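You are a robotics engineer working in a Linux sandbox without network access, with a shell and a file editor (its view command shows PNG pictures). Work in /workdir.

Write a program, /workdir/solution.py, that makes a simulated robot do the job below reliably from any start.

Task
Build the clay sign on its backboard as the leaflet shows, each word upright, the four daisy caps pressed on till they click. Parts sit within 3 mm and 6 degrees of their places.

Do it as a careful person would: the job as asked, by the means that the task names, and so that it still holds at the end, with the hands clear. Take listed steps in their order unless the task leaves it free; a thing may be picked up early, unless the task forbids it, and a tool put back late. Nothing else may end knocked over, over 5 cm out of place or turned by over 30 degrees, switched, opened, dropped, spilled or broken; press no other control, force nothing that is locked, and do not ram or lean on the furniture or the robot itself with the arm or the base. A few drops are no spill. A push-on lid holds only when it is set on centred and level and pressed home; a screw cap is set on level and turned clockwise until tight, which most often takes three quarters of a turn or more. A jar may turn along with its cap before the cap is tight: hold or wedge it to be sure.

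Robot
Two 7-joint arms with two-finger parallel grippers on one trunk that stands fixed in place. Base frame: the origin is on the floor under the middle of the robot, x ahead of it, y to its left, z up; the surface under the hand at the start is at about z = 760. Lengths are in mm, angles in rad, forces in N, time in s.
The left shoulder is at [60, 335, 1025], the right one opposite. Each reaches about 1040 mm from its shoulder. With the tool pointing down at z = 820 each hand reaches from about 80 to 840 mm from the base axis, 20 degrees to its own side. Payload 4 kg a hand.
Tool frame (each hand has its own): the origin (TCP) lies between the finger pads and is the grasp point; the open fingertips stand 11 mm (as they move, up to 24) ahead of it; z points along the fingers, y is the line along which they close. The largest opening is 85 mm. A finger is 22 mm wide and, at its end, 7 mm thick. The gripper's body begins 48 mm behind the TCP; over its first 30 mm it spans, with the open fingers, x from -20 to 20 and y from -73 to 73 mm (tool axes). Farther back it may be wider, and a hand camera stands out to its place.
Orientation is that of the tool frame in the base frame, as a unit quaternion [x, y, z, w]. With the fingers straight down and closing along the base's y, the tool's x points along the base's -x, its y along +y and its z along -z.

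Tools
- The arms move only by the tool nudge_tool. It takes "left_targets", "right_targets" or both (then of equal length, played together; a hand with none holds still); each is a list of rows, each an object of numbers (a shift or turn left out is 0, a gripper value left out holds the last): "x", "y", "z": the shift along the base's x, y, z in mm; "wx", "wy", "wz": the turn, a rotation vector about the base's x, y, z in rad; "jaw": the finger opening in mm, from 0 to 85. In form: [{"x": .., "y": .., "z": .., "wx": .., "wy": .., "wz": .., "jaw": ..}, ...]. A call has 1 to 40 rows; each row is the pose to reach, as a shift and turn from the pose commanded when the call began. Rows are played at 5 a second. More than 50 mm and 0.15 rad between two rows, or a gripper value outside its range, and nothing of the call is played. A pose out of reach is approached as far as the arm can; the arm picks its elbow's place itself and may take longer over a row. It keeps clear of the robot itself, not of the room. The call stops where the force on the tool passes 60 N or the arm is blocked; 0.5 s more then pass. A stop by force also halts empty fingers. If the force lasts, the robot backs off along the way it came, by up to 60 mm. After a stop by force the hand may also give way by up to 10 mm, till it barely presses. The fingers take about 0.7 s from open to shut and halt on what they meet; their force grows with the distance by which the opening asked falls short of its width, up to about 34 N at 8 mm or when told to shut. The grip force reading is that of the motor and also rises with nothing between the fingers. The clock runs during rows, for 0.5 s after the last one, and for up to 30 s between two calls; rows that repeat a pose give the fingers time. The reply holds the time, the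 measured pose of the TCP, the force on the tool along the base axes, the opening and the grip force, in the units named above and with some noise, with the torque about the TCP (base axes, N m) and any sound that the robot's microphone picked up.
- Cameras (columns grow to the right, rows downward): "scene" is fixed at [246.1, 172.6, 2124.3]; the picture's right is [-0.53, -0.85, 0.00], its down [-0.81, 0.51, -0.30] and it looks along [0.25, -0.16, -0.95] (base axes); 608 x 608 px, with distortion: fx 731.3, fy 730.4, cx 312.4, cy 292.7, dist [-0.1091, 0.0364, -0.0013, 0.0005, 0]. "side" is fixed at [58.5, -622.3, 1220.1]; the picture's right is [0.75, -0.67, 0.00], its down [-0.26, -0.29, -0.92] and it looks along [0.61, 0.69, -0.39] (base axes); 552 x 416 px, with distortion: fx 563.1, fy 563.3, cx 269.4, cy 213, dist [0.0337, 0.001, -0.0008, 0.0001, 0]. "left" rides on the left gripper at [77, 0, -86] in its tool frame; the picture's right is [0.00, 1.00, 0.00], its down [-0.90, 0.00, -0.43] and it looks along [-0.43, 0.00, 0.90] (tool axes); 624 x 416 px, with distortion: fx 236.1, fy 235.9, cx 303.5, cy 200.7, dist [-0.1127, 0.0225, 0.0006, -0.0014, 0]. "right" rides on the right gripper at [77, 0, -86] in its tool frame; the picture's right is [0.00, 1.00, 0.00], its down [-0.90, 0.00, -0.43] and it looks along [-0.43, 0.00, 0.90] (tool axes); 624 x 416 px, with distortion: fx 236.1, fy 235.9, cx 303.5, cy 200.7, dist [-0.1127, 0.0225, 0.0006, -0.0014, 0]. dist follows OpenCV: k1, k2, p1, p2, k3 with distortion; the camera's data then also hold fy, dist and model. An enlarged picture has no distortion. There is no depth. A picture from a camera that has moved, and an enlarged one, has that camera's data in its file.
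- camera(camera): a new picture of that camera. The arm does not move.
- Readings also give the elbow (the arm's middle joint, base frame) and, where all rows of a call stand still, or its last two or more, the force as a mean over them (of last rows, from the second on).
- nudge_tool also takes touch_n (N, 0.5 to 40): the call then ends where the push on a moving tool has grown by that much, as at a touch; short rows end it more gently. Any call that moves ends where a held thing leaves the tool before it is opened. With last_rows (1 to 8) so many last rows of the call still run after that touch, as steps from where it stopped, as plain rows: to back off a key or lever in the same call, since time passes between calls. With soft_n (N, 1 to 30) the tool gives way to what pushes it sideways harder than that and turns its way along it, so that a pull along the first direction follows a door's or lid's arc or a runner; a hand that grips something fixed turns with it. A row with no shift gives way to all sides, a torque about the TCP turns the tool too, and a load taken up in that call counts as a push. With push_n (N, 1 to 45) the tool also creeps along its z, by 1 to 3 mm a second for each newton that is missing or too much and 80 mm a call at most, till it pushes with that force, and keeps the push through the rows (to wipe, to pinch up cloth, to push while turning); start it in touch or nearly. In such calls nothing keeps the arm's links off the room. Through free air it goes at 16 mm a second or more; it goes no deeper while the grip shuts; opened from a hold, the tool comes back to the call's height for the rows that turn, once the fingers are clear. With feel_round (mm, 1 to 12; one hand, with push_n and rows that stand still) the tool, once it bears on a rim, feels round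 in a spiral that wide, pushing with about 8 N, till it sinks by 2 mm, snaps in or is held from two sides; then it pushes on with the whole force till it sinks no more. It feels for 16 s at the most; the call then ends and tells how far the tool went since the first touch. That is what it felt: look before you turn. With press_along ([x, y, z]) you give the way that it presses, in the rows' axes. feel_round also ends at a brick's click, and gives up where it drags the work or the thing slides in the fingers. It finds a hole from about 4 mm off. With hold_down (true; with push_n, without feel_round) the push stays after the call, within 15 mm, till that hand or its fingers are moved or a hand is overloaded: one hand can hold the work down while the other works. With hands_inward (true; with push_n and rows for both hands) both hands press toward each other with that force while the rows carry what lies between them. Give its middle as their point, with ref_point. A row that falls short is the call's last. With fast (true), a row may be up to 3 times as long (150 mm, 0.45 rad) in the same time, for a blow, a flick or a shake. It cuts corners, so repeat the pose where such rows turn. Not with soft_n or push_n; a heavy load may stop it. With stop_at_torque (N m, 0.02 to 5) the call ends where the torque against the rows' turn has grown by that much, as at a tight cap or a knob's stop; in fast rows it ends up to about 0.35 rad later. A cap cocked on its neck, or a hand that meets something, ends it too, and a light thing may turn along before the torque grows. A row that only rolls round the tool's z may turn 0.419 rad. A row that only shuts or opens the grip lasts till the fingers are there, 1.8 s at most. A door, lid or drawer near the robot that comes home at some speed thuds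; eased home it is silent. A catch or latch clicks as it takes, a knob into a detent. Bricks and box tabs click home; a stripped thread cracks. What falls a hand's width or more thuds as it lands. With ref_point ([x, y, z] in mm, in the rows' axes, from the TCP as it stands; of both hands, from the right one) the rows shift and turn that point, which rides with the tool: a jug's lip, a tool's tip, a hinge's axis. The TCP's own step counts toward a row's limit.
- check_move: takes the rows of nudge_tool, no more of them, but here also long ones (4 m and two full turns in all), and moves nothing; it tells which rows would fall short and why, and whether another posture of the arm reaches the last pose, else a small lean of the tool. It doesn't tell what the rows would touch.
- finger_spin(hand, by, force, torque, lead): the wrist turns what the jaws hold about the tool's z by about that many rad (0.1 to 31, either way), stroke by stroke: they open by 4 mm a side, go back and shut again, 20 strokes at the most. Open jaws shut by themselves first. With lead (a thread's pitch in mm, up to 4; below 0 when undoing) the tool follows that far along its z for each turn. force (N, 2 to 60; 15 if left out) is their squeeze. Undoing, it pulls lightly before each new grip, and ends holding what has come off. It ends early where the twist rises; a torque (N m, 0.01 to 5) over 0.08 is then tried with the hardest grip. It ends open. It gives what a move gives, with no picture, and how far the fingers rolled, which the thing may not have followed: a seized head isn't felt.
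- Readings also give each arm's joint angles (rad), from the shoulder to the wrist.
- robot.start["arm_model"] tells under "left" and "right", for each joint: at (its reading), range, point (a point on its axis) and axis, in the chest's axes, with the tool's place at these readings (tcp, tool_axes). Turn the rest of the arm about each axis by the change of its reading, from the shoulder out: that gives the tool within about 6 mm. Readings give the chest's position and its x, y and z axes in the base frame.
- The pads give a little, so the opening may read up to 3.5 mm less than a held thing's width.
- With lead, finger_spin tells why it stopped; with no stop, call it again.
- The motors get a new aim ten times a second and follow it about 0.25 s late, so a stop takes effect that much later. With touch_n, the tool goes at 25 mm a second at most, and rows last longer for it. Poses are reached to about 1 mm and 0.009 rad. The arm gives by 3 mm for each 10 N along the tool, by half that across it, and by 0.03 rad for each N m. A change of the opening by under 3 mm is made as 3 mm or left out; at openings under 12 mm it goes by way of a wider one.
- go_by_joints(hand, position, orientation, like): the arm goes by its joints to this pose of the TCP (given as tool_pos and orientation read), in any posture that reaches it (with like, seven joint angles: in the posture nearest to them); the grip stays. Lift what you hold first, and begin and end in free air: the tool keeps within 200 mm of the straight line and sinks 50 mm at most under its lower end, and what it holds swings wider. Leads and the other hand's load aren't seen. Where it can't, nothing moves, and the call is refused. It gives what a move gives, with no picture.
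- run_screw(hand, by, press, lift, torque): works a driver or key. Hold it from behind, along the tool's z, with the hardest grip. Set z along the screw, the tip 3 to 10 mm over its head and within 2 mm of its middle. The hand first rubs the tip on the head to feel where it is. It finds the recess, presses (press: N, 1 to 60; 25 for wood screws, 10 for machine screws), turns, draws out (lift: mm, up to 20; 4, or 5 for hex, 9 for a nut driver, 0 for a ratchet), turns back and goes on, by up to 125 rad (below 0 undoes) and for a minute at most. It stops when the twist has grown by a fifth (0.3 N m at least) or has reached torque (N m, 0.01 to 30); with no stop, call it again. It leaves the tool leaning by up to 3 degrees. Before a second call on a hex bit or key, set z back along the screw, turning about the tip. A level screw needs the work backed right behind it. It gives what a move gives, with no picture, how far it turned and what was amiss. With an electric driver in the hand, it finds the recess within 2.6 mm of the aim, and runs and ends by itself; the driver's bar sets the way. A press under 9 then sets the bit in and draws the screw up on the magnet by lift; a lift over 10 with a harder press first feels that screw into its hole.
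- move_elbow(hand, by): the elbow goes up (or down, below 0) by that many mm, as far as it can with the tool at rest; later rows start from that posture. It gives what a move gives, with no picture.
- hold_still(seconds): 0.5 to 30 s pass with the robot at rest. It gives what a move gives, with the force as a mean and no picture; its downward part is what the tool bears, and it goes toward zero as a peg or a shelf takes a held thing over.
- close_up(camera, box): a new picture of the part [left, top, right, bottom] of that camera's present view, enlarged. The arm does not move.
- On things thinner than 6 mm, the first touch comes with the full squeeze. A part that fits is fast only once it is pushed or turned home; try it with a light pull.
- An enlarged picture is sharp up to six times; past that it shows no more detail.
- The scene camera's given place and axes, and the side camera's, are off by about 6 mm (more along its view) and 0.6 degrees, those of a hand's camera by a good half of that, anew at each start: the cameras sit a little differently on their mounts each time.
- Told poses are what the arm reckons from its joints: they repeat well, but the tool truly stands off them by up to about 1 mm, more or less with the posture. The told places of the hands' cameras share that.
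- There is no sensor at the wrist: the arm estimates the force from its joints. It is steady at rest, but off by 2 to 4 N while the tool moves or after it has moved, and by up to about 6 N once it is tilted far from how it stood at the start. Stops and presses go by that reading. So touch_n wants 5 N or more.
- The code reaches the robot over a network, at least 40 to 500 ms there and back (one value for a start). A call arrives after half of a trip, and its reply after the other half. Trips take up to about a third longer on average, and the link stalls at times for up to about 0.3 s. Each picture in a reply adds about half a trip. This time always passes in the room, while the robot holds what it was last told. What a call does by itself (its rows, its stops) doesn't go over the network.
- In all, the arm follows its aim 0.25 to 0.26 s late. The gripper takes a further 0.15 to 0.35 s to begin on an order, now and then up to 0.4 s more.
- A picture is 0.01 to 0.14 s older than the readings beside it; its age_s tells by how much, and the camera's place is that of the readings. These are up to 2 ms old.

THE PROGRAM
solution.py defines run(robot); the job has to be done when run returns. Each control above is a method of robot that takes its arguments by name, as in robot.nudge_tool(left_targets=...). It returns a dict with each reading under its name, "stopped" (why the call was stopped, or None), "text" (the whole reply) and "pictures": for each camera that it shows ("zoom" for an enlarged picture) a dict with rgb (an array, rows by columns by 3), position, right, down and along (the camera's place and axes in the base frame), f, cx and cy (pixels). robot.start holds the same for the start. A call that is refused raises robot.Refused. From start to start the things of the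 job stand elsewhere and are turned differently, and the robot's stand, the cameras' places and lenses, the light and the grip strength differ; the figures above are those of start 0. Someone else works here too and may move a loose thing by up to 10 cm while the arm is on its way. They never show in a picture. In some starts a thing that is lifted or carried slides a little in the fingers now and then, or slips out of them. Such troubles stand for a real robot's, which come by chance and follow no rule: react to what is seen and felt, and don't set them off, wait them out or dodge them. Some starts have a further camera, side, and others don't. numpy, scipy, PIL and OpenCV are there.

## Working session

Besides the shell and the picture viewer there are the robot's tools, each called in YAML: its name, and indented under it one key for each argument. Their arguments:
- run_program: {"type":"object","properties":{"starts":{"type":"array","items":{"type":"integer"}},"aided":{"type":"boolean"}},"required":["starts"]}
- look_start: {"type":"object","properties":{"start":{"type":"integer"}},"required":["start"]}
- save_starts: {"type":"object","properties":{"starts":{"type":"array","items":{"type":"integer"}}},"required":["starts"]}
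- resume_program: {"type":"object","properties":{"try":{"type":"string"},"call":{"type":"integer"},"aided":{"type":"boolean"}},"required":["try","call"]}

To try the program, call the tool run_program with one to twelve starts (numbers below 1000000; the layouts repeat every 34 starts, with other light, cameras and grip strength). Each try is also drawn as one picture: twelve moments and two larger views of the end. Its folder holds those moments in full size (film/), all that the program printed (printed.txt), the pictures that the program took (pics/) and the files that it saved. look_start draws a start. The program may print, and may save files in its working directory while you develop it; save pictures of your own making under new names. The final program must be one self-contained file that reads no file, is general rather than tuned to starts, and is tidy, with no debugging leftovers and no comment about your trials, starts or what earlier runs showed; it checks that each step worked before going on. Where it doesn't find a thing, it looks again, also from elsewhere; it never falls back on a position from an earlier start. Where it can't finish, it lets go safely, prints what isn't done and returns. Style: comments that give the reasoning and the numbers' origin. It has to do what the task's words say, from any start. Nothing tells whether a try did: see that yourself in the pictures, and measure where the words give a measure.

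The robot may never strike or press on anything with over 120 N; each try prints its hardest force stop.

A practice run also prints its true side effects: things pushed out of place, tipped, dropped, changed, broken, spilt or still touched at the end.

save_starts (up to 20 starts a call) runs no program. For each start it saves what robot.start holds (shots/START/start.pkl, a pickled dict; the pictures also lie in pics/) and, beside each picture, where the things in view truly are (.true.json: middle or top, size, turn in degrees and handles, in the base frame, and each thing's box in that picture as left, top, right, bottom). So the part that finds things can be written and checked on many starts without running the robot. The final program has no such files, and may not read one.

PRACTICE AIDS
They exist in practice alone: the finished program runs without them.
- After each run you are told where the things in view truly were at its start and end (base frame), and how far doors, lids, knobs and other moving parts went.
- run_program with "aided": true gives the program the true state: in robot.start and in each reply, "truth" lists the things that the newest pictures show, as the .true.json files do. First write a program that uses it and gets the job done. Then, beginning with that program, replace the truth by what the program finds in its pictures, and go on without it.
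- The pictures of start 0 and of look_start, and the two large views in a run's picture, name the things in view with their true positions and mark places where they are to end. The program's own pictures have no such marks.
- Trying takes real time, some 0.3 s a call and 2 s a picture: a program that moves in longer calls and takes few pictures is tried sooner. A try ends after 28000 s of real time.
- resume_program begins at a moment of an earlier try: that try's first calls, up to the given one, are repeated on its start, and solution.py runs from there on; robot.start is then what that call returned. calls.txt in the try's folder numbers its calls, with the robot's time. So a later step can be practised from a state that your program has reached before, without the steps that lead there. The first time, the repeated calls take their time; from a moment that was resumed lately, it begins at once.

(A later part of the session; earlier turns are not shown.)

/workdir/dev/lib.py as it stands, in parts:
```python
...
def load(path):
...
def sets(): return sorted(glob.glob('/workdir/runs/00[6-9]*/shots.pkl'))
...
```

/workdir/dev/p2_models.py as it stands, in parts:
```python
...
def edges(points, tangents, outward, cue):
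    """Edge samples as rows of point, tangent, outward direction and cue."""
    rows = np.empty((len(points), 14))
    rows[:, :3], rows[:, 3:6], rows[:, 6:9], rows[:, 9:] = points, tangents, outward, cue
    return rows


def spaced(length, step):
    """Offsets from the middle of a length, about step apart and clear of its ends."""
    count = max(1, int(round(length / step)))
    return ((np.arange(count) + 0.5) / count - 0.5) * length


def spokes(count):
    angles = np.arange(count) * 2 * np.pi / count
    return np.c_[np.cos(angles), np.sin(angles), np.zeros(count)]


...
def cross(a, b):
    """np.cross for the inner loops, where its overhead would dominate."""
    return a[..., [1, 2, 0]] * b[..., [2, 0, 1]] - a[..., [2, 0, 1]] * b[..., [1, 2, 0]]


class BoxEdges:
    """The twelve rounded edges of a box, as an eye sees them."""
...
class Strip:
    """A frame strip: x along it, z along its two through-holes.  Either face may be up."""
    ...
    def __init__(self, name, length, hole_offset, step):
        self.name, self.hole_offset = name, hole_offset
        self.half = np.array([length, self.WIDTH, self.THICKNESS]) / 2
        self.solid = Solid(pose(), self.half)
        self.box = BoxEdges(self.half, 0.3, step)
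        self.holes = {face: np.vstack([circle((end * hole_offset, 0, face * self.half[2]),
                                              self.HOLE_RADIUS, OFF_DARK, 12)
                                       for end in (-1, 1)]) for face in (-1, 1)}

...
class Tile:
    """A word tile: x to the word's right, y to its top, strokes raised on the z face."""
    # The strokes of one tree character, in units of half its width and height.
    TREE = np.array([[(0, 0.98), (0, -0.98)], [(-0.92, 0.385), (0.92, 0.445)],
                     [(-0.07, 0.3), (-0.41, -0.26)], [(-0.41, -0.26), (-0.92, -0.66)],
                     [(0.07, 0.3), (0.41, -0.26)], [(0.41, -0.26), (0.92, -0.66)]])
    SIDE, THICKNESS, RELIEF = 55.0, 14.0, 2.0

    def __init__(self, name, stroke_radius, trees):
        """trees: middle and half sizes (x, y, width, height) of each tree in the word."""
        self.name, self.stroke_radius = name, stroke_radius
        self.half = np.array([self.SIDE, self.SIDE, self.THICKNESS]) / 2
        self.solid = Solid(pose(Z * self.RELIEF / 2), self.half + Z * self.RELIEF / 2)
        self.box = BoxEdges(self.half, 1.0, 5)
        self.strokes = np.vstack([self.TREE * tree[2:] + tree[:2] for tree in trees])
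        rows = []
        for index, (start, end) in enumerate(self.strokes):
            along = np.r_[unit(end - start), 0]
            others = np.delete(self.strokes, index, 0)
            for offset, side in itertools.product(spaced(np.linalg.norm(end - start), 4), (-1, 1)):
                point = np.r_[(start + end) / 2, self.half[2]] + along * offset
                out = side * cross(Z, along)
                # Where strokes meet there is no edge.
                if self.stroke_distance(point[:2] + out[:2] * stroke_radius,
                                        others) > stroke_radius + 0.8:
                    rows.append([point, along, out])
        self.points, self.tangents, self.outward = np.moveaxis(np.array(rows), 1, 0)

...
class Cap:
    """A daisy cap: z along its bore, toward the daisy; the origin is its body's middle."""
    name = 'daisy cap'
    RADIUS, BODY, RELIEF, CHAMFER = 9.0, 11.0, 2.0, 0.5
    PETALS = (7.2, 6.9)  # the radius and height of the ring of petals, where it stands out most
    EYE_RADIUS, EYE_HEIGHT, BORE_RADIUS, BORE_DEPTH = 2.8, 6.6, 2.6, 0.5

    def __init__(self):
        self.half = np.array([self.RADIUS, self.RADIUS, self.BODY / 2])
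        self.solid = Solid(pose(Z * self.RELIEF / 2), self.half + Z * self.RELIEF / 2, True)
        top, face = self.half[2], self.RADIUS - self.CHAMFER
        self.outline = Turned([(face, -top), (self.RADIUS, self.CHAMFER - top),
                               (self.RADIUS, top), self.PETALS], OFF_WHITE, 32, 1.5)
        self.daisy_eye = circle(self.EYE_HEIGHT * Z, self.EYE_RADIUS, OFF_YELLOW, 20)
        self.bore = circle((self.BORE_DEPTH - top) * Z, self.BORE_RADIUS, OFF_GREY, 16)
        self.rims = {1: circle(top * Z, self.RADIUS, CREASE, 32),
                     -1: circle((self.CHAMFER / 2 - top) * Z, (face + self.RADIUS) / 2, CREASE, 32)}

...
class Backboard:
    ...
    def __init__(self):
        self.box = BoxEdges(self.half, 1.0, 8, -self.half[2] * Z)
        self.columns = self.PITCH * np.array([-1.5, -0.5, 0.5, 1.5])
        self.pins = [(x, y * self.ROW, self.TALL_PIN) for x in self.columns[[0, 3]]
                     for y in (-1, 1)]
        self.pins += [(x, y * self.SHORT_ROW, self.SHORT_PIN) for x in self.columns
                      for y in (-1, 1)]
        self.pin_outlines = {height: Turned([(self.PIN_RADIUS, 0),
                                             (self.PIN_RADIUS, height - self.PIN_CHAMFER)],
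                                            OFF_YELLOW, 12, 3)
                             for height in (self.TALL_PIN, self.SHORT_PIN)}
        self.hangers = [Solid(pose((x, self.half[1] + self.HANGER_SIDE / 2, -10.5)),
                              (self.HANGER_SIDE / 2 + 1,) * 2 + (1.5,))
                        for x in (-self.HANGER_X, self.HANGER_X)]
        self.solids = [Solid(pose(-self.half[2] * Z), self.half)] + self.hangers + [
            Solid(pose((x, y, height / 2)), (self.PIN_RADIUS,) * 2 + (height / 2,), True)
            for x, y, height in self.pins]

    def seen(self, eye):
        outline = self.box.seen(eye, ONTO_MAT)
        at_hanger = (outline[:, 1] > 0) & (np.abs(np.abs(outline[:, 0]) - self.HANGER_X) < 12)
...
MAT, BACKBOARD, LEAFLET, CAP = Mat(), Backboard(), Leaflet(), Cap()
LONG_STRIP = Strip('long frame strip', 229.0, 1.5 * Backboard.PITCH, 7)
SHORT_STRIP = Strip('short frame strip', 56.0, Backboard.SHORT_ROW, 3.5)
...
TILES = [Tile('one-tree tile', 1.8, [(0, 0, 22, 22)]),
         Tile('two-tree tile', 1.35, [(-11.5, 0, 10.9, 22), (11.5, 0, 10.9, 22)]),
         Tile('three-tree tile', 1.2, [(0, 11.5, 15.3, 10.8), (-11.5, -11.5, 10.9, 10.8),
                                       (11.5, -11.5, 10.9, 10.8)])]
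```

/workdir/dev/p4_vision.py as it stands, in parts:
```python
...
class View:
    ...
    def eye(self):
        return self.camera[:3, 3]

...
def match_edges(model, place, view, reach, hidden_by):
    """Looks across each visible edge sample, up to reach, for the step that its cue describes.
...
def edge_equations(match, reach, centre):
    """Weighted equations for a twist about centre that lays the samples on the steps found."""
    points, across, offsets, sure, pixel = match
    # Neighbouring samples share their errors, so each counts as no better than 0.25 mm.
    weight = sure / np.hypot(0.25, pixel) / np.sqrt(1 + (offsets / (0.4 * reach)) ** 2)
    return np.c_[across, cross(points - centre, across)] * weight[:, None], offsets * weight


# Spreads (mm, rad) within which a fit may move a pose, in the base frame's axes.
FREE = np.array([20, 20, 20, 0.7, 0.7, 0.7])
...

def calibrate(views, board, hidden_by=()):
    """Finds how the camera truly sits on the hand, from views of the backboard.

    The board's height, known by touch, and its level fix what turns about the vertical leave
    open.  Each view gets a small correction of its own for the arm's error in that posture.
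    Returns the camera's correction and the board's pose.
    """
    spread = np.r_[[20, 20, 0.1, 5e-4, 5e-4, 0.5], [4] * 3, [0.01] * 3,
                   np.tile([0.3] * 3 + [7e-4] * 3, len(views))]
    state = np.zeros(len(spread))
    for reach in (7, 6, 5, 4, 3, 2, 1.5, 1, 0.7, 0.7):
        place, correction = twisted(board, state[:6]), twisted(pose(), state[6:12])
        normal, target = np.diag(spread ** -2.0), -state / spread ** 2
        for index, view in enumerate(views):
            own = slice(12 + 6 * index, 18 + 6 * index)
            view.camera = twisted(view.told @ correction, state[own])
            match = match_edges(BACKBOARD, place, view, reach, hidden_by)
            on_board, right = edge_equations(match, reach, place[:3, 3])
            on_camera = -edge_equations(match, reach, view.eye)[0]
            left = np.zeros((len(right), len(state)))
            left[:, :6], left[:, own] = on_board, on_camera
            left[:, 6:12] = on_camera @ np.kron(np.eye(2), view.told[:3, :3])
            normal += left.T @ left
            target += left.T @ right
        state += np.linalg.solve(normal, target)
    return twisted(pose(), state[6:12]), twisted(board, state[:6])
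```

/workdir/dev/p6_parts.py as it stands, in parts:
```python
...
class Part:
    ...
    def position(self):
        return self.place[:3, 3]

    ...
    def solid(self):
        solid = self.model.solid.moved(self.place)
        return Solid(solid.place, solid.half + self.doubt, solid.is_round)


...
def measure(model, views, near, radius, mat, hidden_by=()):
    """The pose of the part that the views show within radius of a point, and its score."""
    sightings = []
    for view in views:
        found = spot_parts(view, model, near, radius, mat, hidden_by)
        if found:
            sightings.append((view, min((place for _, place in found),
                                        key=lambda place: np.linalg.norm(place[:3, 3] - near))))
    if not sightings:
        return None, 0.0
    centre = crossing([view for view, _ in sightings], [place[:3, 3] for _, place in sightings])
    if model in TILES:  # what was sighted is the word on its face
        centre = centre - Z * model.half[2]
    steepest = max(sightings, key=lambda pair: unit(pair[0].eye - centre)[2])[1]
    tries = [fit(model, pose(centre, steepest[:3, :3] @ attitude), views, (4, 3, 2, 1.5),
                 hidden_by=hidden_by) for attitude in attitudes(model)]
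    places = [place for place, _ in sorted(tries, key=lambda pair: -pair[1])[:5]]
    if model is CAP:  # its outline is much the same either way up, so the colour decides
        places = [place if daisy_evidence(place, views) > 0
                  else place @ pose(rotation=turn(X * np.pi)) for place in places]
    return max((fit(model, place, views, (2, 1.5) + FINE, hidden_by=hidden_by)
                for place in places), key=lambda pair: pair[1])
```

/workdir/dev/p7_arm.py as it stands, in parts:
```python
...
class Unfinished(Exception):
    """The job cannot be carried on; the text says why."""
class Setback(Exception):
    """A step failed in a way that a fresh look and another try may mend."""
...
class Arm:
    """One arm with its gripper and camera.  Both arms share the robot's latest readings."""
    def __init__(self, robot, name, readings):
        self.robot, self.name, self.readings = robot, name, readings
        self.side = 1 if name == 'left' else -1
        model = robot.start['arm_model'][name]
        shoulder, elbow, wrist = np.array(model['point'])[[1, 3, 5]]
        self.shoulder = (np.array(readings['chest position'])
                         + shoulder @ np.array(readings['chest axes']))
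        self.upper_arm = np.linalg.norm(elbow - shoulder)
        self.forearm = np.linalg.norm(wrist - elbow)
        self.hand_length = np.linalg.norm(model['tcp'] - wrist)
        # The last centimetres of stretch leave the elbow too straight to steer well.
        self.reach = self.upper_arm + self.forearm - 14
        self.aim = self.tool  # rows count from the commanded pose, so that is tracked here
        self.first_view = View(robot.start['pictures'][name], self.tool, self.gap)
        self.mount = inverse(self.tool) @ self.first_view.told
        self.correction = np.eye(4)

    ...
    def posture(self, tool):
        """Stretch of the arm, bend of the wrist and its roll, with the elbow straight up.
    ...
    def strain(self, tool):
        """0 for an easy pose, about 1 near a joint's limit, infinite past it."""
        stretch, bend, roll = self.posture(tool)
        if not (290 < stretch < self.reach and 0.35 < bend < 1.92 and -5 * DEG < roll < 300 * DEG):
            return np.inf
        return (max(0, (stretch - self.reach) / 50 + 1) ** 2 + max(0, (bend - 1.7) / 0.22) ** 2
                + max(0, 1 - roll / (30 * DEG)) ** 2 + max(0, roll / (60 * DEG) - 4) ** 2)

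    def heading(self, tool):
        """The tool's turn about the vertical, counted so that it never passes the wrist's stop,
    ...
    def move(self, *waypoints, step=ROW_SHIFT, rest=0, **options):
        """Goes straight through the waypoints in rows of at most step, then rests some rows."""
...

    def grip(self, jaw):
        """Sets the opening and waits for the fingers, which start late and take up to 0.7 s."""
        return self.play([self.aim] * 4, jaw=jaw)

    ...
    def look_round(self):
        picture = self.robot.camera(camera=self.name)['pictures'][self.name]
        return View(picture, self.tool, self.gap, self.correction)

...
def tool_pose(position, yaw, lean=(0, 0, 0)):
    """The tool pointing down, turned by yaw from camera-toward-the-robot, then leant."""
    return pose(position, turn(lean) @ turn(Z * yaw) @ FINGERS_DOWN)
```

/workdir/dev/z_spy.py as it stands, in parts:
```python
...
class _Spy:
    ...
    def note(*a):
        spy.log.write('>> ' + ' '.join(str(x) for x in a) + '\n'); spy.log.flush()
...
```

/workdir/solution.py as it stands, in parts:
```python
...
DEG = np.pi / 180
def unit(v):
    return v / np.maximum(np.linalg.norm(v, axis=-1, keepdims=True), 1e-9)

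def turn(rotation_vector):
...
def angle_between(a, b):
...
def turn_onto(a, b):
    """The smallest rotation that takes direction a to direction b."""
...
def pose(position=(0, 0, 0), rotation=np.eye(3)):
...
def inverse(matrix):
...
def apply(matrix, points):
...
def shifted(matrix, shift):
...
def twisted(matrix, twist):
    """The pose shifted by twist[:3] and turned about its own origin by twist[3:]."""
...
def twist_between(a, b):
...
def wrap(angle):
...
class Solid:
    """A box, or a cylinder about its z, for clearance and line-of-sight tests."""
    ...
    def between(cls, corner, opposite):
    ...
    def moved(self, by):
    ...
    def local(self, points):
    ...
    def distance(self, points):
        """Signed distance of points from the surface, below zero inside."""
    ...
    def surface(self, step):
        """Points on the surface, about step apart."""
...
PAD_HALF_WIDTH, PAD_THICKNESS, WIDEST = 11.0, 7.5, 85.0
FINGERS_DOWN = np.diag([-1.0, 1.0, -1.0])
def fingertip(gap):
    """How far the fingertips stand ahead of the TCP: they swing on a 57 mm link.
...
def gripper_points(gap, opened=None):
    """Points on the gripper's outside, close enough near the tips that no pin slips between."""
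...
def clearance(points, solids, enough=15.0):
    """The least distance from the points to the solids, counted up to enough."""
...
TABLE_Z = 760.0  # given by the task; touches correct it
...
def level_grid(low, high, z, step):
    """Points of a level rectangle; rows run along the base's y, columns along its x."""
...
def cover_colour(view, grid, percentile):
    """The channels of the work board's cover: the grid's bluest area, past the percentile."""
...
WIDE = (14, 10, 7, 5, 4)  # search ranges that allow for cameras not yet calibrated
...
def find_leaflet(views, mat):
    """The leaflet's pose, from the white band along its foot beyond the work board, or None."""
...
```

View /tmp/a.png

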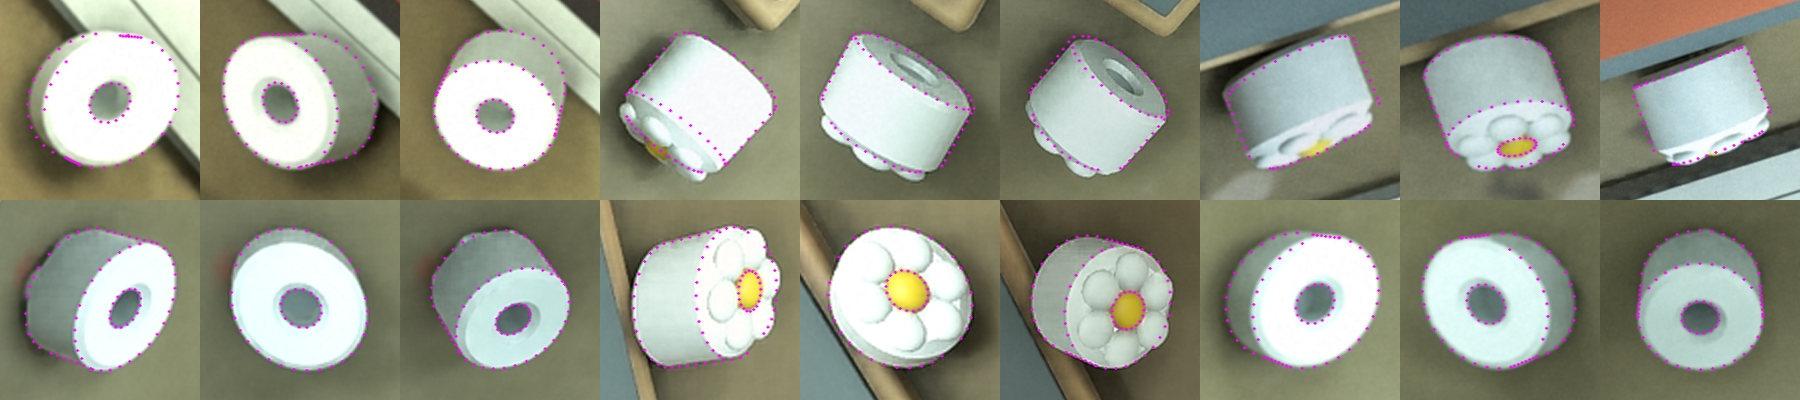

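```bash
cd /workdir
python3 - <<'E'
p='dev/p2_models.py'; s=open(p).read()
s=s.replace("RADIUS, BODY, RELIEF, CHAMFER = 9.0, 11.0, 2.0, 0.5","RADIUS, BODY, RELIEF, CHAMFER = 9.1, 10.5, 2.5, 0.5").replace("PETALS = (7.2, 6.9)","PETALS = (7.2, 7.3)").replace("= 2.8, 6.6, 2.6, 0.5","= 2.8, 7.4, 2.7, 0.3")
s=s.replace("SIDE, THICKNESS, RELIEF = 55.0, 14.0, 2.0","SIDE, THICKNESS, RELIEF = 55.4, 14.4, 1.6")
s=s.replace('''        self.solid = Solid(pose(), self.half)
        self.box = BoxEdges(self.half, 0.3, step)
''','''        self.solid = Solid(pose(), self.half)
        self.symmetries = [pose()] + [pose(rotation=turn(axis * np.pi)) for axis in (X, Y, Z)]
        self.box = BoxEdges(self.half, 0.3, step)
''')
s=s.replace('''        self.box = BoxEdges(self.half, 1.0, 5)
''','''        self.symmetries = [pose()]
        self.box = BoxEdges(self.half, 0.8, 5)
''')
s=s.replace('''        top, face = self.half[2], self.RADIUS''','''        self.symmetries = [pose(rotation=turn(Z * yaw * DEG)) for yaw in range(0, 360, 15)]
        top, face = self.half[2], self.RADIUS''')
s=s.replace("            for x, y, height in self.pins]\n\n\n    def seen","            for x, y, height in self.pins]\n\n    def seen")
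open(p,'w').write(s)

p='dev/p4_vision.py'; s=open(p).read()
old=s[s.index("# Spreads (mm, rad)"):s.index("def calibrate(")]
new='''# Spreads (mm, rad) within which a fit may move a pose: three shifts, then three turns.
FREE = np.array([20, 20, 20, 0.7, 0.7, 0.7])
ON_ITS_LEVEL = np.array([20, 20, 0.01, 1e-4, 1e-4, 0.7])
FIXED = np.full(6, 1e-4)
# Search ranges (mm) of a fit's successive rounds.
COARSE, FINE = (4, 3, 2, 1.5, 1, 0.7), (1.5, 1, 0.7, 0.6)


def fit(model, place, views, reaches=COARSE, spread=FREE, hidden_by=(), expected=None,
        axes=np.eye(3)):
    """Refines a pose by its edges.  Returns it with the share of edges that the views confirm.

    The pose is held to the expected one, or else the given one, by spreads along the axes.
    """
    expected = place if expected is None else expected
    both = np.kron(np.eye(2), axes)
    stiffness = both @ np.diag(np.asarray(spread) ** -2.0) @ both.T
    agreement = np.zeros(1)
    for reach in reaches:
        matches = [match_edges(model, place, view, reach, hidden_by) for view in views]
        match = [np.concatenate(column) for column in zip(*matches)]
        if len(match[0]) < 12:
            return place, 0.0
        left, right = edge_equations(match, reach, place[:3, 3])
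        twist = np.linalg.solve(left.T @ left + stiffness,
                                left.T @ right + stiffness @ twist_between(place, expected))
        place = twisted(place, twist)
        points, across, offsets, sure, pixel = match
        agreement = sure * np.exp(-0.5 * (offsets / np.hypot(0.4, pixel)) ** 2)
    return place, float(agreement.mean())


'''
s=s.replace(old,new); open(p,'w').write(s)

p='dev/p6_parts.py'; s=open(p).read()
s=s.replace('''    return max((fit(model, place, views, (2, 1.5) + FINE, hidden_by=hidden_by)
                for place in places), key=lambda pair: pair[1])
''','''    place, score = max((fit(model, place, views, (2, 1.5) + FINE, hidden_by=hidden_by)
                        for place in places), key=lambda pair: pair[1])
    if model is CAP:  # its turn about the bore is free; a level y is the handiest
        level = unit(np.cross(Z, place[:3, 2] + 1e-6 * X))
        place[:3, :2] = np.c_[np.cross(level, place[:3, 2]), level]
    return place, score
''')
open(p,'w').write(s)

p='dev/p7_arm.py'; s=open(p).read()
s=s.replace('''    def grip(self, jaw):''','''    def go_upright(self, goal):
        """Goes by the joints to a pose, with the elbow up and the wrist on its usual branch."""
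        span = goal[:3, 3] - self.shoulder
        like = [-self.side * np.arctan2(span[1], span[0]), 0.4, 0, 1.5, 0, 1.2,
                np.pi - self.posture(goal)[2]]
        try:
            self.note(self.robot.go_by_joints(
                hand=self.name, position=goal[:3, 3].tolist(), like=list(map(float, like)),
                orientation=Rotation.from_matrix(goal[:3, :3]).as_quat().tolist()))
        except self.robot.Refused:
            return False
        arrived = np.linalg.norm(self.tool[:3, 3] - goal[:3, 3]) < 3
        self.aim = goal if arrived else self.tool
        return arrived

    def grip(self, jaw):''')
open(p,'w').write(s)
E
cat > dev/p8_bench.py <<'E'

# ---------------------------------------------------------------------------------------------
# The bench: what stands where, and how the hands get about and look at it
# ---------------------------------------------------------------------------------------------

class Seat:
    """The place of one part on the backboard, and the height of what that part goes onto."""

    def __init__(self, name, model, x, y, entry, base=0.0, yaw=0.0):
        self.name, self.model, self.entry = name, model, entry - base
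        self.local = pose((x, y, base + model.half[2]), turn(Z * yaw))
        self.filled = False


def leaflet_steps():
    """The leaflet's steps in order; the seats within a step may be filled in any order."""
    board, rows = BACKBOARD, ((-1, 'lower'), (1, 'upper'))
    return ([[Seat(row + ' long strip', LONG_STRIP, 0, y * board.ROW, board.TALL_PIN)
              for y, row in rows],
             [Seat('short strip %d' % number, SHORT_STRIP, x, 0, board.SHORT_PIN, yaw=np.pi / 2)
              for number, x in enumerate(board.columns, 1)]]
            + [[Seat(tile.name, tile, x * board.PITCH, 0, Strip.THICKNESS)]
               for x, tile in zip((-1, 0, 1), TILES)]
            + [[Seat('%s %s cap' % (row, end), CAP, x, y * board.ROW, board.TALL_PIN,
                     base=Strip.THICKNESS)
                for y, row in rows for x, end in zip(board.columns[[0, 3]], ('left', 'right'))]])


# Where a part is to lie in the tool frame for its three pictures: two from the sides, 48 degrees
# apart, and one from nearer.  The later sets keep the hand farther from the leaflet.
INSPECTIONS = ([(60, 75, 85), (60, -75, 85), (-5, 0, 60)],
               [(10, 60, 85), (10, -60, 85), (45, 0, 85)],
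               [(-10, 45, 90), (-10, -45, 90), (-40, 0, 70)])
SURE = 0.55  # the least share of confirmed edges for a measured pose to be trusted


class Bench:
    """The robot at its table, with what it knows of the things there."""

    def __init__(self, robot):
        readings = {key: value for key, value in robot.start.items() if key != 'pictures'}
        self.arms = [Arm(robot, name, readings) for name in ('left', 'right')]
        self.mat = self.board = self.leaflet = None
        self.steps = leaflet_steps()
        self.seats = sum(self.steps, [])
        self.parts = []  # the loose ones

    def other(self, arm):
        return self.arms[arm is self.arms[0]]

    @property
    def table_z(self):
        return self.mat[2, 3] - 2 * MAT.half[2]

    @property
    def cruise_z(self):
        """Whatever travels stays above this: a cap standing loose on a tall pin, and a margin."""
        return self.board[2, 3] + BACKBOARD.TALL_PIN + CAP.BODY + CAP.RELIEF + 5

    # -- what is in the way

    def fitted(self, but=None):
        return [seat.model.solid.moved(self.board @ seat.local)
                for seat in self.seats if seat.filled and seat is not but]

    def lookalikes(self):
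        """What might be mistaken for a loose part."""
        return ([LEAFLET.solid.moved(self.leaflet)] + self.fitted()
                + [hanger.moved(self.board) for hanger in BACKBOARD.hangers])

    def obstacles(self, but=None):
        table = Solid.between((0, -2000, self.table_z - 100), (2000, 2000, self.table_z))
        # The leaflet is counted 2 mm nearer than it was seen: that is how far off it may be.
        return ([table, MAT.solid.moved(self.mat), LEAFLET.solid.moved(self.leaflet @ pose(-2 * Y))]
                + [solid.moved(self.board) for solid in BACKBOARD.solids] + self.fitted()
                + [part.solid for part in self.parts if part is not but])

    # -- getting about

    def from_leaflet(self, points):
        """How far the points stay in front of the leaflet."""
        return LEAFLET.solid.moved(self.leaflet).distance(points).min()

    def travel(self, arm, goal, load=None, jaw=None, rest=1):
        """Goes to a pose in free air, bending the way round table, leaflet and the arm's reach.

        load: points of a held part in the tool frame.
        """
        points = gripper_points(round(max(arm.gap, jaw or 0)))
        if load is not None:
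            points = np.vstack([points, load])
        start = arm.aim
        (yaw_from, lean_from), (yaw_to, lean_to) = arm.heading(start), arm.heading(goal)
        run = goal[:3, 3] - start[:3, 3]
        swing = abs(yaw_to - yaw_from) + np.linalg.norm(lean_to - lean_from)
        count = int(np.ceil(max(np.linalg.norm(run) / 42, swing / 0.13, 1)))
        away = self.leaflet[:3, :3] @ -Y
        room = min([12] + [self.from_leaflet(apply(end, points)) for end in (start, goal)])
        path = []
        for share in np.arange(count + 1) / count:
            tool = tool_pose(start[:3, 3] + run * share, yaw_from + (yaw_to - yaw_from) * share,
                             lean_from + (lean_to - lean_from) * share)
            tool[2, 3] += max(0, self.cruise_z - apply(tool, points)[:, 2].min())
            for _ in range(40 if 0 < share < 1 else 0):
                if (self.from_leaflet(apply(tool, points)) >= room - 0.1
                        and arm.posture(tool)[0] < arm.reach + 2):
                    break
                tool = shifted(tool, 5 * away)
            if share > 0 or tool[2, 3] > start[2, 3] + 1:
                path.append(tool)
        if path[-1][2, 3] > goal[2, 3] + 0.01:
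            path.append(goal)
        reply = arm.move(*path, jaw=jaw, rest=rest)
        if reply['stopped'] or np.linalg.norm(arm.tool[:3, 3] - goal[:3, 3]) > 6:
            raise Setback('the %s hand did not get through (%s)'
                          % (arm.name, reply['stopped'] or 'out of reach'))

    def waiting_pose(self, arm):
        """High up at the arm's own side, where the other arm has the whole bench to itself."""
        return tool_pose((430, 500 * arm.side, TABLE_Z + 270), 110 * DEG * arm.side)

    def park(self, arm):
        waiting = self.waiting_pose(arm)
        if np.linalg.norm(arm.aim[:3, 3] - waiting[:3, 3]) > 30:
            self.travel(arm, waiting, rest=0)

    def reach(self, arm, goal, **options):
        """Like travel, but first sends the other hand out of the way."""
        self.park(self.other(arm))
        self.travel(arm, goal, **options)

    # -- looking

    def viewpoints(self, arm, point, offsets, rolls=None):
        """Tool poses of one orientation that have the point at each offset in the tool frame."""
        outward = unit((point - arm.shoulder) * (1, 1, 0))
        yaw_now = arm.heading(arm.aim)[0]
        yaws = np.arctan2(outward[1], outward[0]) + arm.side * DEG * np.asarray(
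            range(0, 300, 15) if rolls is None else rolls)
        options = []
        for lean, yaw in itertools.product(np.arange(0, 45, 8) * DEG, yaws):
            rotation = tool_pose(point, yaw, lean * cross(outward, Z))[:3, :3]
            tools = [pose(point - rotation @ offset, rotation) for offset in offsets]
            cost = max(map(arm.strain, tools))
            if cost < np.inf:
                options.append((cost + 3 * lean + 0.3 * abs(yaw - yaw_now), tools))
        points = gripper_points(WIDEST)
        for _, tools in sorted(options, key=lambda option: option[0]):
            if min(self.from_leaflet(apply(tool, points)) for tool in tools) > 12:
                return tools
        return []

    def look(self, arm, points):
        view = arm.look(points)
        corners = apply(self.mat, [-MAT.half * (1, 1, 0), MAT.half * (1, 1, 0)])
        grid = level_grid(corners.min(0) + 8, corners.max(0) - 8, self.mat[2, 3], 3.0)
        view.cover = cover_colour(view, grid, 60)
        if view.cover is None:
            view.cover = arm.cover
        arm.cover = view.cover
        return view

    def look_at(self, arm, point, offsets, radius, rolls=None):
        """Pictures of a round patch of the bench, one for each offset of it in the tool frame."""
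        views = []
        for tool in self.viewpoints(arm, point, offsets, rolls):
            self.reach(arm, tool, jaw=WIDEST, rest=2)
            views.append(self.look(arm, point + radius * spokes(16)))
        return views

    def overview(self, arm, across=165, along=(-110, 90)):
        """Wide pictures of the work board's half on the arm's side, camera toward the robot."""
        return sum((self.look_at(arm, apply(self.mat, (-across * arm.side, y, 0)), [(10, 0, 215)],
                                 260, (0, 10, 20)) for y in along), [])

    def survey(self, thorough=False):
        """Finds the loose parts anew; a thorough search looks farther, and from more places."""
        views = []
        for arm in sorted(self.arms, key=lambda arm: arm.aim[2, 3]):
            views += self.overview(arm)
            if thorough:
                views += self.overview(arm, 330, (-150, 130)) + self.overview(arm, 20, (-40, 130))
        self.find_backboard(views)
        self.parts = survey(views, self.mat, 260 if thorough else 110, self.lookalikes())

    def find_backboard(self, views):
        """Checks the backboard's place in wide views, and finds it again if it was moved."""
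        hidden_by = self.fitted()
        if fit(BACKBOARD, self.board, views, FINE, FIXED, hidden_by)[1] > 0.4:
            return
        boards = find_boards(views)
        for guess in [self.board] + ([pose((*boards[1][:2, 3], self.board[2, 3]),
                                           boards[1][:3, :3])] if boards else []):
            board, score = fit(BACKBOARD, guess, views, WIDE + COARSE, ON_ITS_LEVEL)
            if score > 0.4:
                self.board = board
                return
        raise Setback('the backboard is not where it was')

    def inspect(self, part):
        """Measures a roughly known part from close by, and notes what else lies round it."""
        model = part.model
        radius = np.linalg.norm(model.half) + 32
        arms = sorted(self.arms, key=lambda arm: np.linalg.norm(part.position - arm.shoulder))
        views = next(filter(None, (self.look_at(arm, part.position, offsets, radius)
                                   for arm in arms for offsets in INSPECTIONS)), [])
        place, score = measure(model, views, part.position, 24, self.mat, self.lookalikes())
        if score < SURE:
            self.parts.remove(part)
            raise Setback('no %s lies where one was seen' % model.name)
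        part.place, part.doubt = place, 1.0

    # -- setting up

    def find_boards(self):
        views = [arm.first_view for arm in self.arms]
        # If the first pictures don't show the boards, the hands rise and draw apart for others.
        for rise, spread in ((0, 0), (60, 80), (40, -140)):
            if rise:
                for arm in self.arms:
                    arm.move(shifted(arm.aim, (0, spread * arm.side, rise)), rest=2)
                views = [arm.look_round() for arm in self.arms]
            boards = find_boards(views)
            if boards:
                self.mat, self.board = boards
                # Until it has been seen, the leaflet is taken to stand right behind the mat.
                self.leaflet = self.mat @ pose((0, MAT.half[1], -2 * MAT.half[2]))
                for arm, view in zip(self.arms, views):
                    arm.cover = view.cover
                return
        raise Unfinished('the backboard was not found')

    def calibrate(self, arm):
        """Touches the backboard for its height and calibrates the hand's camera on it.

        Returns wide views of the arm's side of the bench, which take part in that.
        """
        pockets = apply(self.board, [(x * BACKBOARD.PITCH, 0, 0) for x in (-1, 1)])
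        spot = min(pockets, key=lambda pocket: np.linalg.norm(pocket - arm.shoulder))
        views = self.look_at(arm, spot, [(20, 0, 90)], 130, (130,))
        views += self.look_at(arm, spot, [(20, 0, 90)], 130, (220,))
        views += self.look_at(arm, spot, [(20, -70, 110), (20, 70, 110)], 130, (40,))
        if len(views) < 3:
            raise Unfinished('the backboard is out of the %s hand\'s reach' % arm.name)
        arm.correction, board = calibrate(views, self.board)
        spot = apply(board, apply(inverse(self.board), spot))
        above = self.viewpoints(arm, spot, [(0, 0, fingertip(0) + 12)], (40,))[0]
        self.travel(arm, above, jaw=0)
        if not arm.move(shifted(above, -24 * Z), step=1.5, touch_n=6)['stopped']:
            raise Unfinished('the backboard is not at the height where it was seen')
        board[2, 3] = apply(arm.tool, gripper_points(0))[:, 2].min()
        self.mat[2, 3] = board[2, 3] - 2 * BACKBOARD.half[2]
        wide = self.overview(arm)
        arm.correction, self.board = calibrate(views + wide, board)
        return wide

    def set_up(self):
        self.find_boards()
        for arm in self.arms:
            # The arms may start with elbow or wrist turned the other way round.
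            arm.go_upright(self.waiting_pose(arm))
        views = sum(map(self.calibrate, self.arms), [])
        self.mat, _ = fit(MAT, self.mat, views, WIDE + COARSE, ON_ITS_LEVEL)
        leaflet = find_leaflet(views, self.mat)
        if leaflet is not None:
            self.leaflet = leaflet
        self.parts = survey(views, self.mat, 110, self.lookalikes())
E
sed -i 's/        self.correction = np.eye(4)/        self.correction = np.eye(4)\n        self.cover = None  # the work board'"'"'s cover as this camera last showed it/' dev/p7_arm.py
cat > dev/p9_plan.py <<'E'

# ---------------------------------------------------------------------------------------------
# Choosing how to take a part and where to put it
# ---------------------------------------------------------------------------------------------

LEAST_ROOM = 0.8  # between gripper and anything else; all last approaches are made by touch
STEEPEST = 62 * DEG  # lean of the tool at which the wrist comes down to the parts' height
STOPOVER = 7.0  # cost of setting a part down on the way, in the units of Arm.strain
OPEN_BY = 6.0  # how far the fingers open to let go


class Hold:
    """One way for a part to lie between the pads.

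    yaw turns the part about its z, pitch turns the tool about the line along which it closes,
    aside is the part's middle along the tool's x, and past how far the tips reach beyond it.
    """

    def __init__(self, model, yaw, pitch, aside, past):
        self.model, self.pitch = model, pitch
        frame = turn(Z * yaw)
        length, half_width, height = np.abs(frame) @ model.half
        self.width = round(2 * half_width)
        rotation = (frame @ turn(Y * pitch) @ FINGERS_DOWN).T
        self.place = pose((aside, 0, fingertip(self.width) - past), rotation)
        # The face that a pad presses on; on a cap it is a line.
        length = 0.5 if model is CAP else length
        u, v = np.meshgrid(spaced(2 * length, 1), spaced(2 * height, 0.5))
        face = apply(self.place, np.c_[u.ravel(), 0 * u.ravel(), v.ravel()] @ frame.T)
        covered = (np.abs(face[:, 0]) < PAD_HALF_WIDTH) & (face[:, 2] < fingertip(self.width))
        # How deep the pads cover that face, in mm; 7 mm hold all that is asked of them.
        self.depth = covered.sum() * 0.5 / min(u.shape[1], 2 * PAD_HALF_WIDTH)
        self.cost = (max(0, 7 - self.depth) / 2) ** 2 + 0.1 * abs(past - 2)
        # A long strip is held off its middle so that the camera sees both its holes.
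        self.cost += 0.06 * abs(aside + (14 if model is LONG_STRIP else 0))


@functools.lru_cache(maxsize=None)
def holds(model):
    """The holds of a kind of part, in groups that differ only by a shift in the pads."""
    slight = [-22, -15, -7, 0, 7, 15, 22]
    steep = slight + [-60, -52, -45, -37, -30, 30, 37, 45, 52, 60]
    if model is CAP:
        turns = [(0, pitch) for pitch in steep + [180 - pitch for pitch in steep] + [-90, 90]]
    elif model is SHORT_STRIP:
        turns = [(0, pitch) for pitch in steep] + [(90, pitch) for pitch in steep + [75, -75]]
    else:
        turns = itertools.product([0] if model is LONG_STRIP else [0, 90, 180, 270], steep)
    asides = (-14, -7, 0, 7) if model is LONG_STRIP else (-8, -6, -4, -2, 0, 2, 4, 6, 8)
    groups = [[Hold(model, yaw * DEG, wrap(pitch * DEG), aside, past)
               for aside in asides for past in np.arange(-4, 5.1, 1.0)] for yaw, pitch in turns]
    return [sorted((hold for hold in group if hold.depth >= 3.5), key=lambda hold: hold.cost)
            for group in groups]


def lean_of(tool):
    return angle_between(tool[:3, 2], -Z)


def regrips_left(model, place):
    """How many more stopovers a part needs once it has been let go in this attitude, and how
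    far it tips over as it settles; None where it is not sure which way it would settle.

    The limits lie well inside the angles at which each part would topple onto another face.
    """
    tilt = angle_between(place[:3, 2], Z)
    if model is CAP:
        rests = ((0, 31), (90, 16), (180, 16))
    elif model is SHORT_STRIP and abs(place[2, 0]) < 0.1:
        tilt, rests = min(tilt, np.pi - tilt), ((0, 31), (90, 8))
    else:
        tilt, rests = tilt if model in TILES else min(tilt, np.pi - tilt), ((0, 3),)
    for regrips, (rest, limit) in enumerate(rests):
        if abs(tilt - rest * DEG) < limit * DEG:
            return regrips, abs(tilt - rest * DEG)
    return None


class Plan:
    """The hand that takes a part, its pose and opening then, and the part's pose when let go.

    seat is None for a stopover on the work board.
    """

    def __init__(self, arm, hold, tool, opening, goal, seat):
        self.arm, self.hold, self.tool, self.opening = arm, hold, tool, opening
        self.goal, self.seat = goal, seat


class Planner:
    """Finds the cheapest hand, hold and goal for one part, by branch and bound."""

    def __init__(self, bench, part, seats):
        self.bench, self.part, self.model, self.seats = bench, part, part.model, seats
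        self.obstacles = bench.obstacles(but=part)
        self.outline = self.model.solid.surface(5)
        self.spots = {arm: self.stopover_spots(arm) for arm in bench.arms}

    def stopover_spots(self, arm):
        """Roomy spots on the work board that this hand, and one that reaches a seat, get to."""
        bench = self.bench
        along, across = np.meshgrid(np.arange(-270, 271, 15.0), np.arange(-120, 121, 15.0))
        spots = apply(bench.mat, np.c_[along.ravel(), across.ravel(), np.full(along.size, 5)])
        room = np.min([solid.distance(spots) for solid in self.obstacles[2:]], 0)
        room -= self.model.half[:2].min() if self.model is LONG_STRIP else self.model.half[0]

        def stretch(hand, points):
            wrist = points + Z * (hand.hand_length + fingertip(0))
            return np.maximum(0, (np.linalg.norm(wrist - hand.shoulder, axis=-1)
                                  - hand.reach) / 80 + 1) ** 2

        seats = np.array([apply(bench.board, seat.local[:3, 3]) for seat in self.seats])
        onward = np.min([stretch(hand, spots) + stretch(hand, seats).min()
                         for hand in bench.arms], 0)
        # Room for a leaning hand, and a rim far enough that nothing rolls off.
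        cost = (onward + stretch(arm, spots) + (np.maximum(0, 60 - room) / 25) ** 2
                + np.maximum(0, 50 - (MAT.half[:2] - np.abs(np.c_[along.ravel(),
                                                                  across.ravel()])).min(1)) / 20)
        chosen = []
        for index in np.argsort(cost):
            if room[index] > 12 and all(np.linalg.norm(spots[index] - spot) > 50
                                        for _, spot in chosen):
                chosen.append((cost[index], spots[index]))
        return [(0.3 * cost, spot) for cost, spot in chosen[:2]]

    def picks(self, arm, hold):
        """(cost, part's pose as the pads will square it), cheapest first.

        A roll lets the tool lean across the part, which buys reach; the part then tips into
        line as the pads close.
        """
        options, to_tool = [], inverse(hold.place)
        for symmetry in self.model.symmetries:
            place = self.part.place @ symmetry
            if lean_of(place @ to_tool) > STEEPEST + 15 * DEG:
                continue
            for roll in (0, -5, 5, -10, 10, -15, 15):
                lift = hold.width / 2 * np.sin(abs(roll) * DEG)
                rolled = twisted(place, np.r_[0, 0, 0, (place @ to_tool)[:3, 0] * roll * DEG])
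                tool = rolled @ to_tool
                if lift < 3 and lean_of(tool) < STEEPEST:
                    cost = arm.strain(tool) + lean_of(tool) ** 2 + 1.2 * lift + 0.04 * abs(roll)
                    options.append((cost, rolled, lift))
        return sorted((option for option in options if option[0] < np.inf), key=lambda o: o[0])

    def goals(self, arm, hold):
        """(cost, part's pose when it is let go, seat or None), cheapest first."""
        options, to_tool = [], inverse(hold.place)
        if abs(hold.pitch) < 23 * DEG:
            for seat, symmetry in itertools.product(self.seats, self.model.symmetries):
                goal = self.bench.board @ seat.local @ symmetry
                if lean_of(goal @ to_tool) < 23 * DEG:
                    above = shifted(goal @ to_tool, Z * (seat.entry + 10))
                    options.append((arm.strain(above) + (hold.pitch / (15 * DEG)) ** 2, goal, seat))
        for pitch in np.arange(-60, 61, 7.5) * DEG:
            attitude = pose(rotation=turn(Y * pitch) @ FINGERS_DOWN @ hold.place[:3, :3])
            settling = regrips_left(self.model, attitude)
            if settling is None:
                continue
            regrips, tip = settling
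            height = -apply(attitude, self.outline)[:, 2].min()
            for (spot_cost, spot), yaw in itertools.product(self.spots[arm], range(0, 360, 30)):
                goal = pose((*spot[:2], self.bench.mat[2, 3] + height), turn(Z * yaw * DEG)) @ attitude
                cost = (STOPOVER * (1 + regrips) + spot_cost + arm.strain(goal @ to_tool)
                        + pitch ** 2 + 4 * tip ** 2)
                if regrips == 1:
                    # The next grip leans the other way, which the wrist allows only sideways.
                    cost += 4 * (unit((spot - arm.shoulder) * (1, 1, 0)) @ turn(Z * yaw * DEG)[:, 0]) ** 2
                options.append((cost, goal, None))
        return sorted((option for option in options if option[0] < np.inf), key=lambda o: o[0])

    def room(self, tool, gap, opened=None, enough=3.0):
        return clearance(apply(tool, gripper_points(gap, opened)), self.obstacles, enough)

    def best_pick(self, hold, picks, limit):
        best = None
        for cost, place, lift in picks:
            if cost >= limit:
                break
            tool = place @ inverse(hold.place)
            shut = self.room(tool, hold.width) if hold.depth - lift >= 2.5 else 0
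            for spare, extra in ((12, 0), (7, 0.7)) if shut >= LEAST_ROOM else ():
                room = min(shut, self.room(tool, hold.width + spare))
                total = cost + extra + 0.5 * max(0, 2 - room)
                if room >= LEAST_ROOM and total < limit:
                    limit, best = total, (total, tool, hold.width + spare)
        return best

    def best_goal(self, hold, goals, limit):
        best = None
        for cost, goal, seat in goals:
            if cost >= limit:
                break
            if seat is None and clearance(apply(goal, self.outline), self.obstacles[2:], 8) < 8:
                continue
            tool = goal @ inverse(hold.place)
            # Where the fingertips would touch down first, the part is let go a little higher.
            for drop in (0, 1, 2) if seat else (0, 1, 2, 3, 4):
                total = cost + 0.25 * drop + 0.1 * drop ** 2
                if total < limit and self.room(shifted(tool, Z * drop), hold.width,
                                               hold.width + OPEN_BY, 1.0) >= LEAST_ROOM:
                    limit, best = total, (total, shifted(goal, Z * drop), seat)
        return best

    def plan(self):
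        branches = []
        for arm, group in itertools.product(self.bench.arms, filter(None, holds(self.model))):
            picks = self.picks(arm, group[0])
            goals = self.goals(arm, group[0]) if picks else []
            if goals:
                branches += [(hold.cost + picks[0][0] + goals[0][0], arm, hold, picks, goals)
                             for hold in group]
        limit, best = 5 * STOPOVER, None
        for bound, arm, hold, picks, goals in sorted(branches, key=lambda branch: branch[0]):
            if bound >= limit - 0.2:
                break
            pick = self.best_pick(hold, picks, limit - hold.cost - goals[0][0])
            goal = pick and self.best_goal(hold, goals, limit - hold.cost - pick[0])
            if goal:
                limit, best = hold.cost + pick[0] + goal[0], Plan(arm, hold, *pick[1:], *goal[1:])
                best.cost = limit
        return best
E
cat > /tmp/t14.py <<'E'
import sys; sys.path.insert(0,'/workdir/dev')
from lib import *
import time
class R: pass
def bench(s):
    r=R(); r.start=pickle.load(open(f'/workdir/shots/{s}/start.pkl','rb')); return Bench(r)
def show(b,part,seats,tag):
    for k in range(4):
        t0=time.time(); P=Planner(b,part,seats).plan()
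        if P is None: print('   ',tag,'NO PLAN %.1fs'%(time.time()-t0)); return False
        h=P.hold; gt=P.goal@inverse(h.place); roll=angle_between((P.tool@h.place)[:3,2],part.place[:3,2])/DEG
        print('   ',tag,P.arm.name[0],'w%d pitch %.0f aside %.0f past %.0f depth %.1f roll %.0f open %d lean %.0f->%.0f'%(h.width,h.pitch/DEG,h.place[0,3],fingertip(h.width)-h.place[2,3],h.depth,min(roll,180-roll),P.opening,lean_of(P.tool)/DEG,lean_of(gt)/DEG),P.seat.name if P.seat else ('stop %s tilt %.0f low %.1f'%(P.goal[:2,3].round(),angle_between(P.goal[:3,2],Z)/DEG,apply(P.goal,part.model.solid.surface(5))[:,2].min()-b.mat[2,3])),'cost %.1f %.1fs'%(P.cost,time.time()-t0))
        if P.seat: P.seat.filled=True; b.parts.remove(part); return True
        part.place=settled(part.model,P.goal,b.mat[2,3]); tag='   ..'
def settled(model,goal,z):
    n=regrips_left(model,goal)[0]; a=goal[:3,2]
    t=Z*np.sign(a[2]) if n!=1 else unit(a*(1,1,0))
    p=pose(goal[:3,3],turn_onto(a,t)@goal[:3,:3]); p[2,3]+=z-apply(p,model.solid.surface(5))[:,2].min(); return p
if __name__=='__main__':
  for f in sets():
    s=int(f.split('start')[1].split('/')[0])
    if str(s) not in sys.argv[1:]: continue
    d=load(f); vs=d['groups']['survey']; b=bench(s); b.board=d['board']
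    b.mat,sc=fit(MAT,d['mat'],vs,WIDE+COARSE,ON_ITS_LEVEL); b.leaflet=find_leaflet(vs,b.mat)
    b.parts=survey(vs,b.mat,110,b.lookalikes()); print('==',s)
    for step in b.steps:
        for _ in step:
            part=[p for p in b.parts if p.model is step[0].model][0]
            for tag,g in d['groups'].items():
                if len(tag)==2 and np.linalg.norm(part.position-tag[1])<15:
                    for v in g: v.cover=v.cover if v.cover is not None else vs[0].cover
                    part.place=measure(part.model,g,part.position,24,b.mat,b.lookalikes())[0]
            if not show(b,part,[x for x in step if not x.filled],'%s %s t%.0f'%(part.model.name[:5],part.position[:2].round(),angle_between(part.place[:3,2],Z)/DEG)): b.parts.remove(part)
E
python3 /tmp/t14.py 0 1
```

```text
== 1
    long  [793.  -8.] t2 NO PLAN 1.3s
    long  [744. -10.] t2 r w14 pitch 7 aside -14 past 1 depth 3.8 roll 5 open 26 lean 10->7 lower long strip cost 4.9 0.6s
    short [ 664. -295.] t18 r w14 pitch -7 aside -4 past 1 depth 6.1 roll 0 open 26 lean 16->7 short strip 2 cost 1.1 0.7s
    short [ 659. -163.] t0 r w14 pitch 0 aside 0 past 2 depth 6.5 roll 0 open 26 lean 0->0 short strip 3 cost 0.1 0.4s
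    short [ 537. -236.] t1 r w14 pitch 0 aside 0 past 2 depth 6.5 roll 0 open 26 lean 1->0 short strip 4 cost 0.2 0.4s
    short [ 501. -137.] t1 l w14 pitch 0 aside 6 past 2 depth 6.5 roll 0 open 21 lean 1->0 short strip 1 cost 1.7 0.8s
    one-t [730. 298.] t0 l w55 pitch 0 aside 0 past -1 depth 5.7 roll 0 open 67 lean 0->0 one-tree tile cost 1.6 1.9s
    two-t [764. 199.] t0 l w55 pitch 7 aside 0 past -2 depth 5.2 roll 0 open 67 lean 7->7 two-tree tile cost 2.3 1.5s
    three [532. 285.] t0 l w55 pitch 0 aside 0 past -1 depth 5.7 roll 0 open 67 lean 0->0 three-tree tile cost 2.0 1.4s
    daisy [ 719. -226.] t0 r w18 pitch 0 aside 0 past 2 depth 7.0 roll 0 open 30 lean 0->0 lower right cap cost 0.0 1.0s
    daisy [ 602. -218.] t0 r w18 pitch 0 aside 0 past 2 depth 7.0 roll 0 open 30 lean 0->0 upper right cap cost 0.0 0.9s
    daisy [ 750. -279.] t0 r w18 pitch -7 aside 0 past 2 depth 7.5 roll 0 open 30 lean 7->7 lower left cap cost 0.6 0.8s
    daisy [ 844. -191.] t152 l w18 pitch -150 aside -4 past 1 depth 6.5 roll 0 open 30 lean 58->45 stop [686. 219.] tilt 105 low 2.0 cost 17.9 15.7s
       .. l w18 pitch 60 aside 0 past 1 depth 7.0 roll 0 open 30 lean 30->38 stop [596. 234.] tilt 22 low 0.0 cost 8.5 0.7s
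       .. l w18 pitch 0 aside 0 past 2 depth 7.0 roll 0 open 30 lean 0->0 upper left cap cost 0.0 0.8s
== 0
    long  [739.  57.] t0 l w14 pitch 0 aside -14 past 2 depth 6.5 roll 5 open 26 lean 5->0 lower long strip cost 2.3 0.1s
    long  [691.  57.] t0 l w14 pitch 0 aside -14 past 2 depth 6.5 roll 0 open 26 lean 0->0 upper long strip cost 0.4 0.1s
    short [ 458. -193.] t1 l w56 pitch 0 aside 8 past 2 depth 4.6 roll 0 open 68 lean 1->8 stop [709.  90.] tilt 8 low 0.0 cost 9.8 4.8s
       .. l w14 pitch 0 aside 0 past 2 depth 6.5 roll 0 open 26 lean 0->0 short strip 1 cost 0.4 0.3s
    short [ 512. -241.] t21 r w14 pitch -7 aside 2 past 2 depth 6.3 roll 0 open 26 lean 19->7 short strip 2 cost 0.9 0.5s
    short [ 580. -175.] t1 r w14 pitch 0 aside 0 past 2 depth 6.5 roll 0 open 26 lean 1->0 short strip 3 cost 0.3 0.4s
    short [ 610. -256.] t91 r w56 pitch -30 aside -8 past 3 depth 5.8 roll 0 open 68 lean 59->7 stop [ 590. -135.] tilt 22 low 0.0 cost 10.0 3.6s
       .. r w14 pitch 0 aside 0 past 2 depth 6.5 roll 0 open 26 lean 0->0 short strip 4 cost 0.1 0.4s
    one-t [601. 330.] t0 l w55 pitch 0 aside 0 past -1 depth 5.7 roll 0 open 67 lean 0->0 one-tree tile cost 1.7 1.6s
    two-t [726. 269.] t0 l w55 pitch 0 aside 0 past -1 depth 5.7 roll 0 open 67 lean 0->0 two-tree tile cost 1.6 1.1s
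    three [517. 299.] t0 l w55 pitch 0 aside 0 past -1 depth 5.7 roll 0 open 67 lean 0->0 three-tree tile cost 1.6 1.0s
    daisy [ 509. -120.] t0 l w18 pitch 0 aside 0 past 2 depth 7.0 roll 0 open 30 lean 0->0 lower left cap cost 0.0 0.9s
    daisy [ 797. -229.] t178 r w18 pitch -135 aside -6 past 1 depth 6.5 roll 0 open 30 lean 45->30 stop [ 575. -135.] tilt 105 low 0.0 cost 15.9 3.9s
       .. r w18 pitch 60 aside 0 past 1 depth 7.0 roll 0 open 30 lean 30->38 stop [ 530. -165.] tilt 22 low 0.0 cost 8.4 0.9s
       .. r w18 pitch 0 aside 0 past 2 depth 7.0 roll 0 open 30 lean 0->0 lower right cap cost 0.0 0.9s
    daisy [ 632. -204.] t0 r w18 pitch 0 aside 0 past 2 depth 7.0 roll 0 open 30 lean 0->0 upper right cap cost 0.0 0.9s
    daisy [ 724. -149.] t0 r w18 pitch 7 aside 0 past 2 depth 7.5 roll 0 open 30 lean 7->7 upper left cap cost 1.2 0.9s
```

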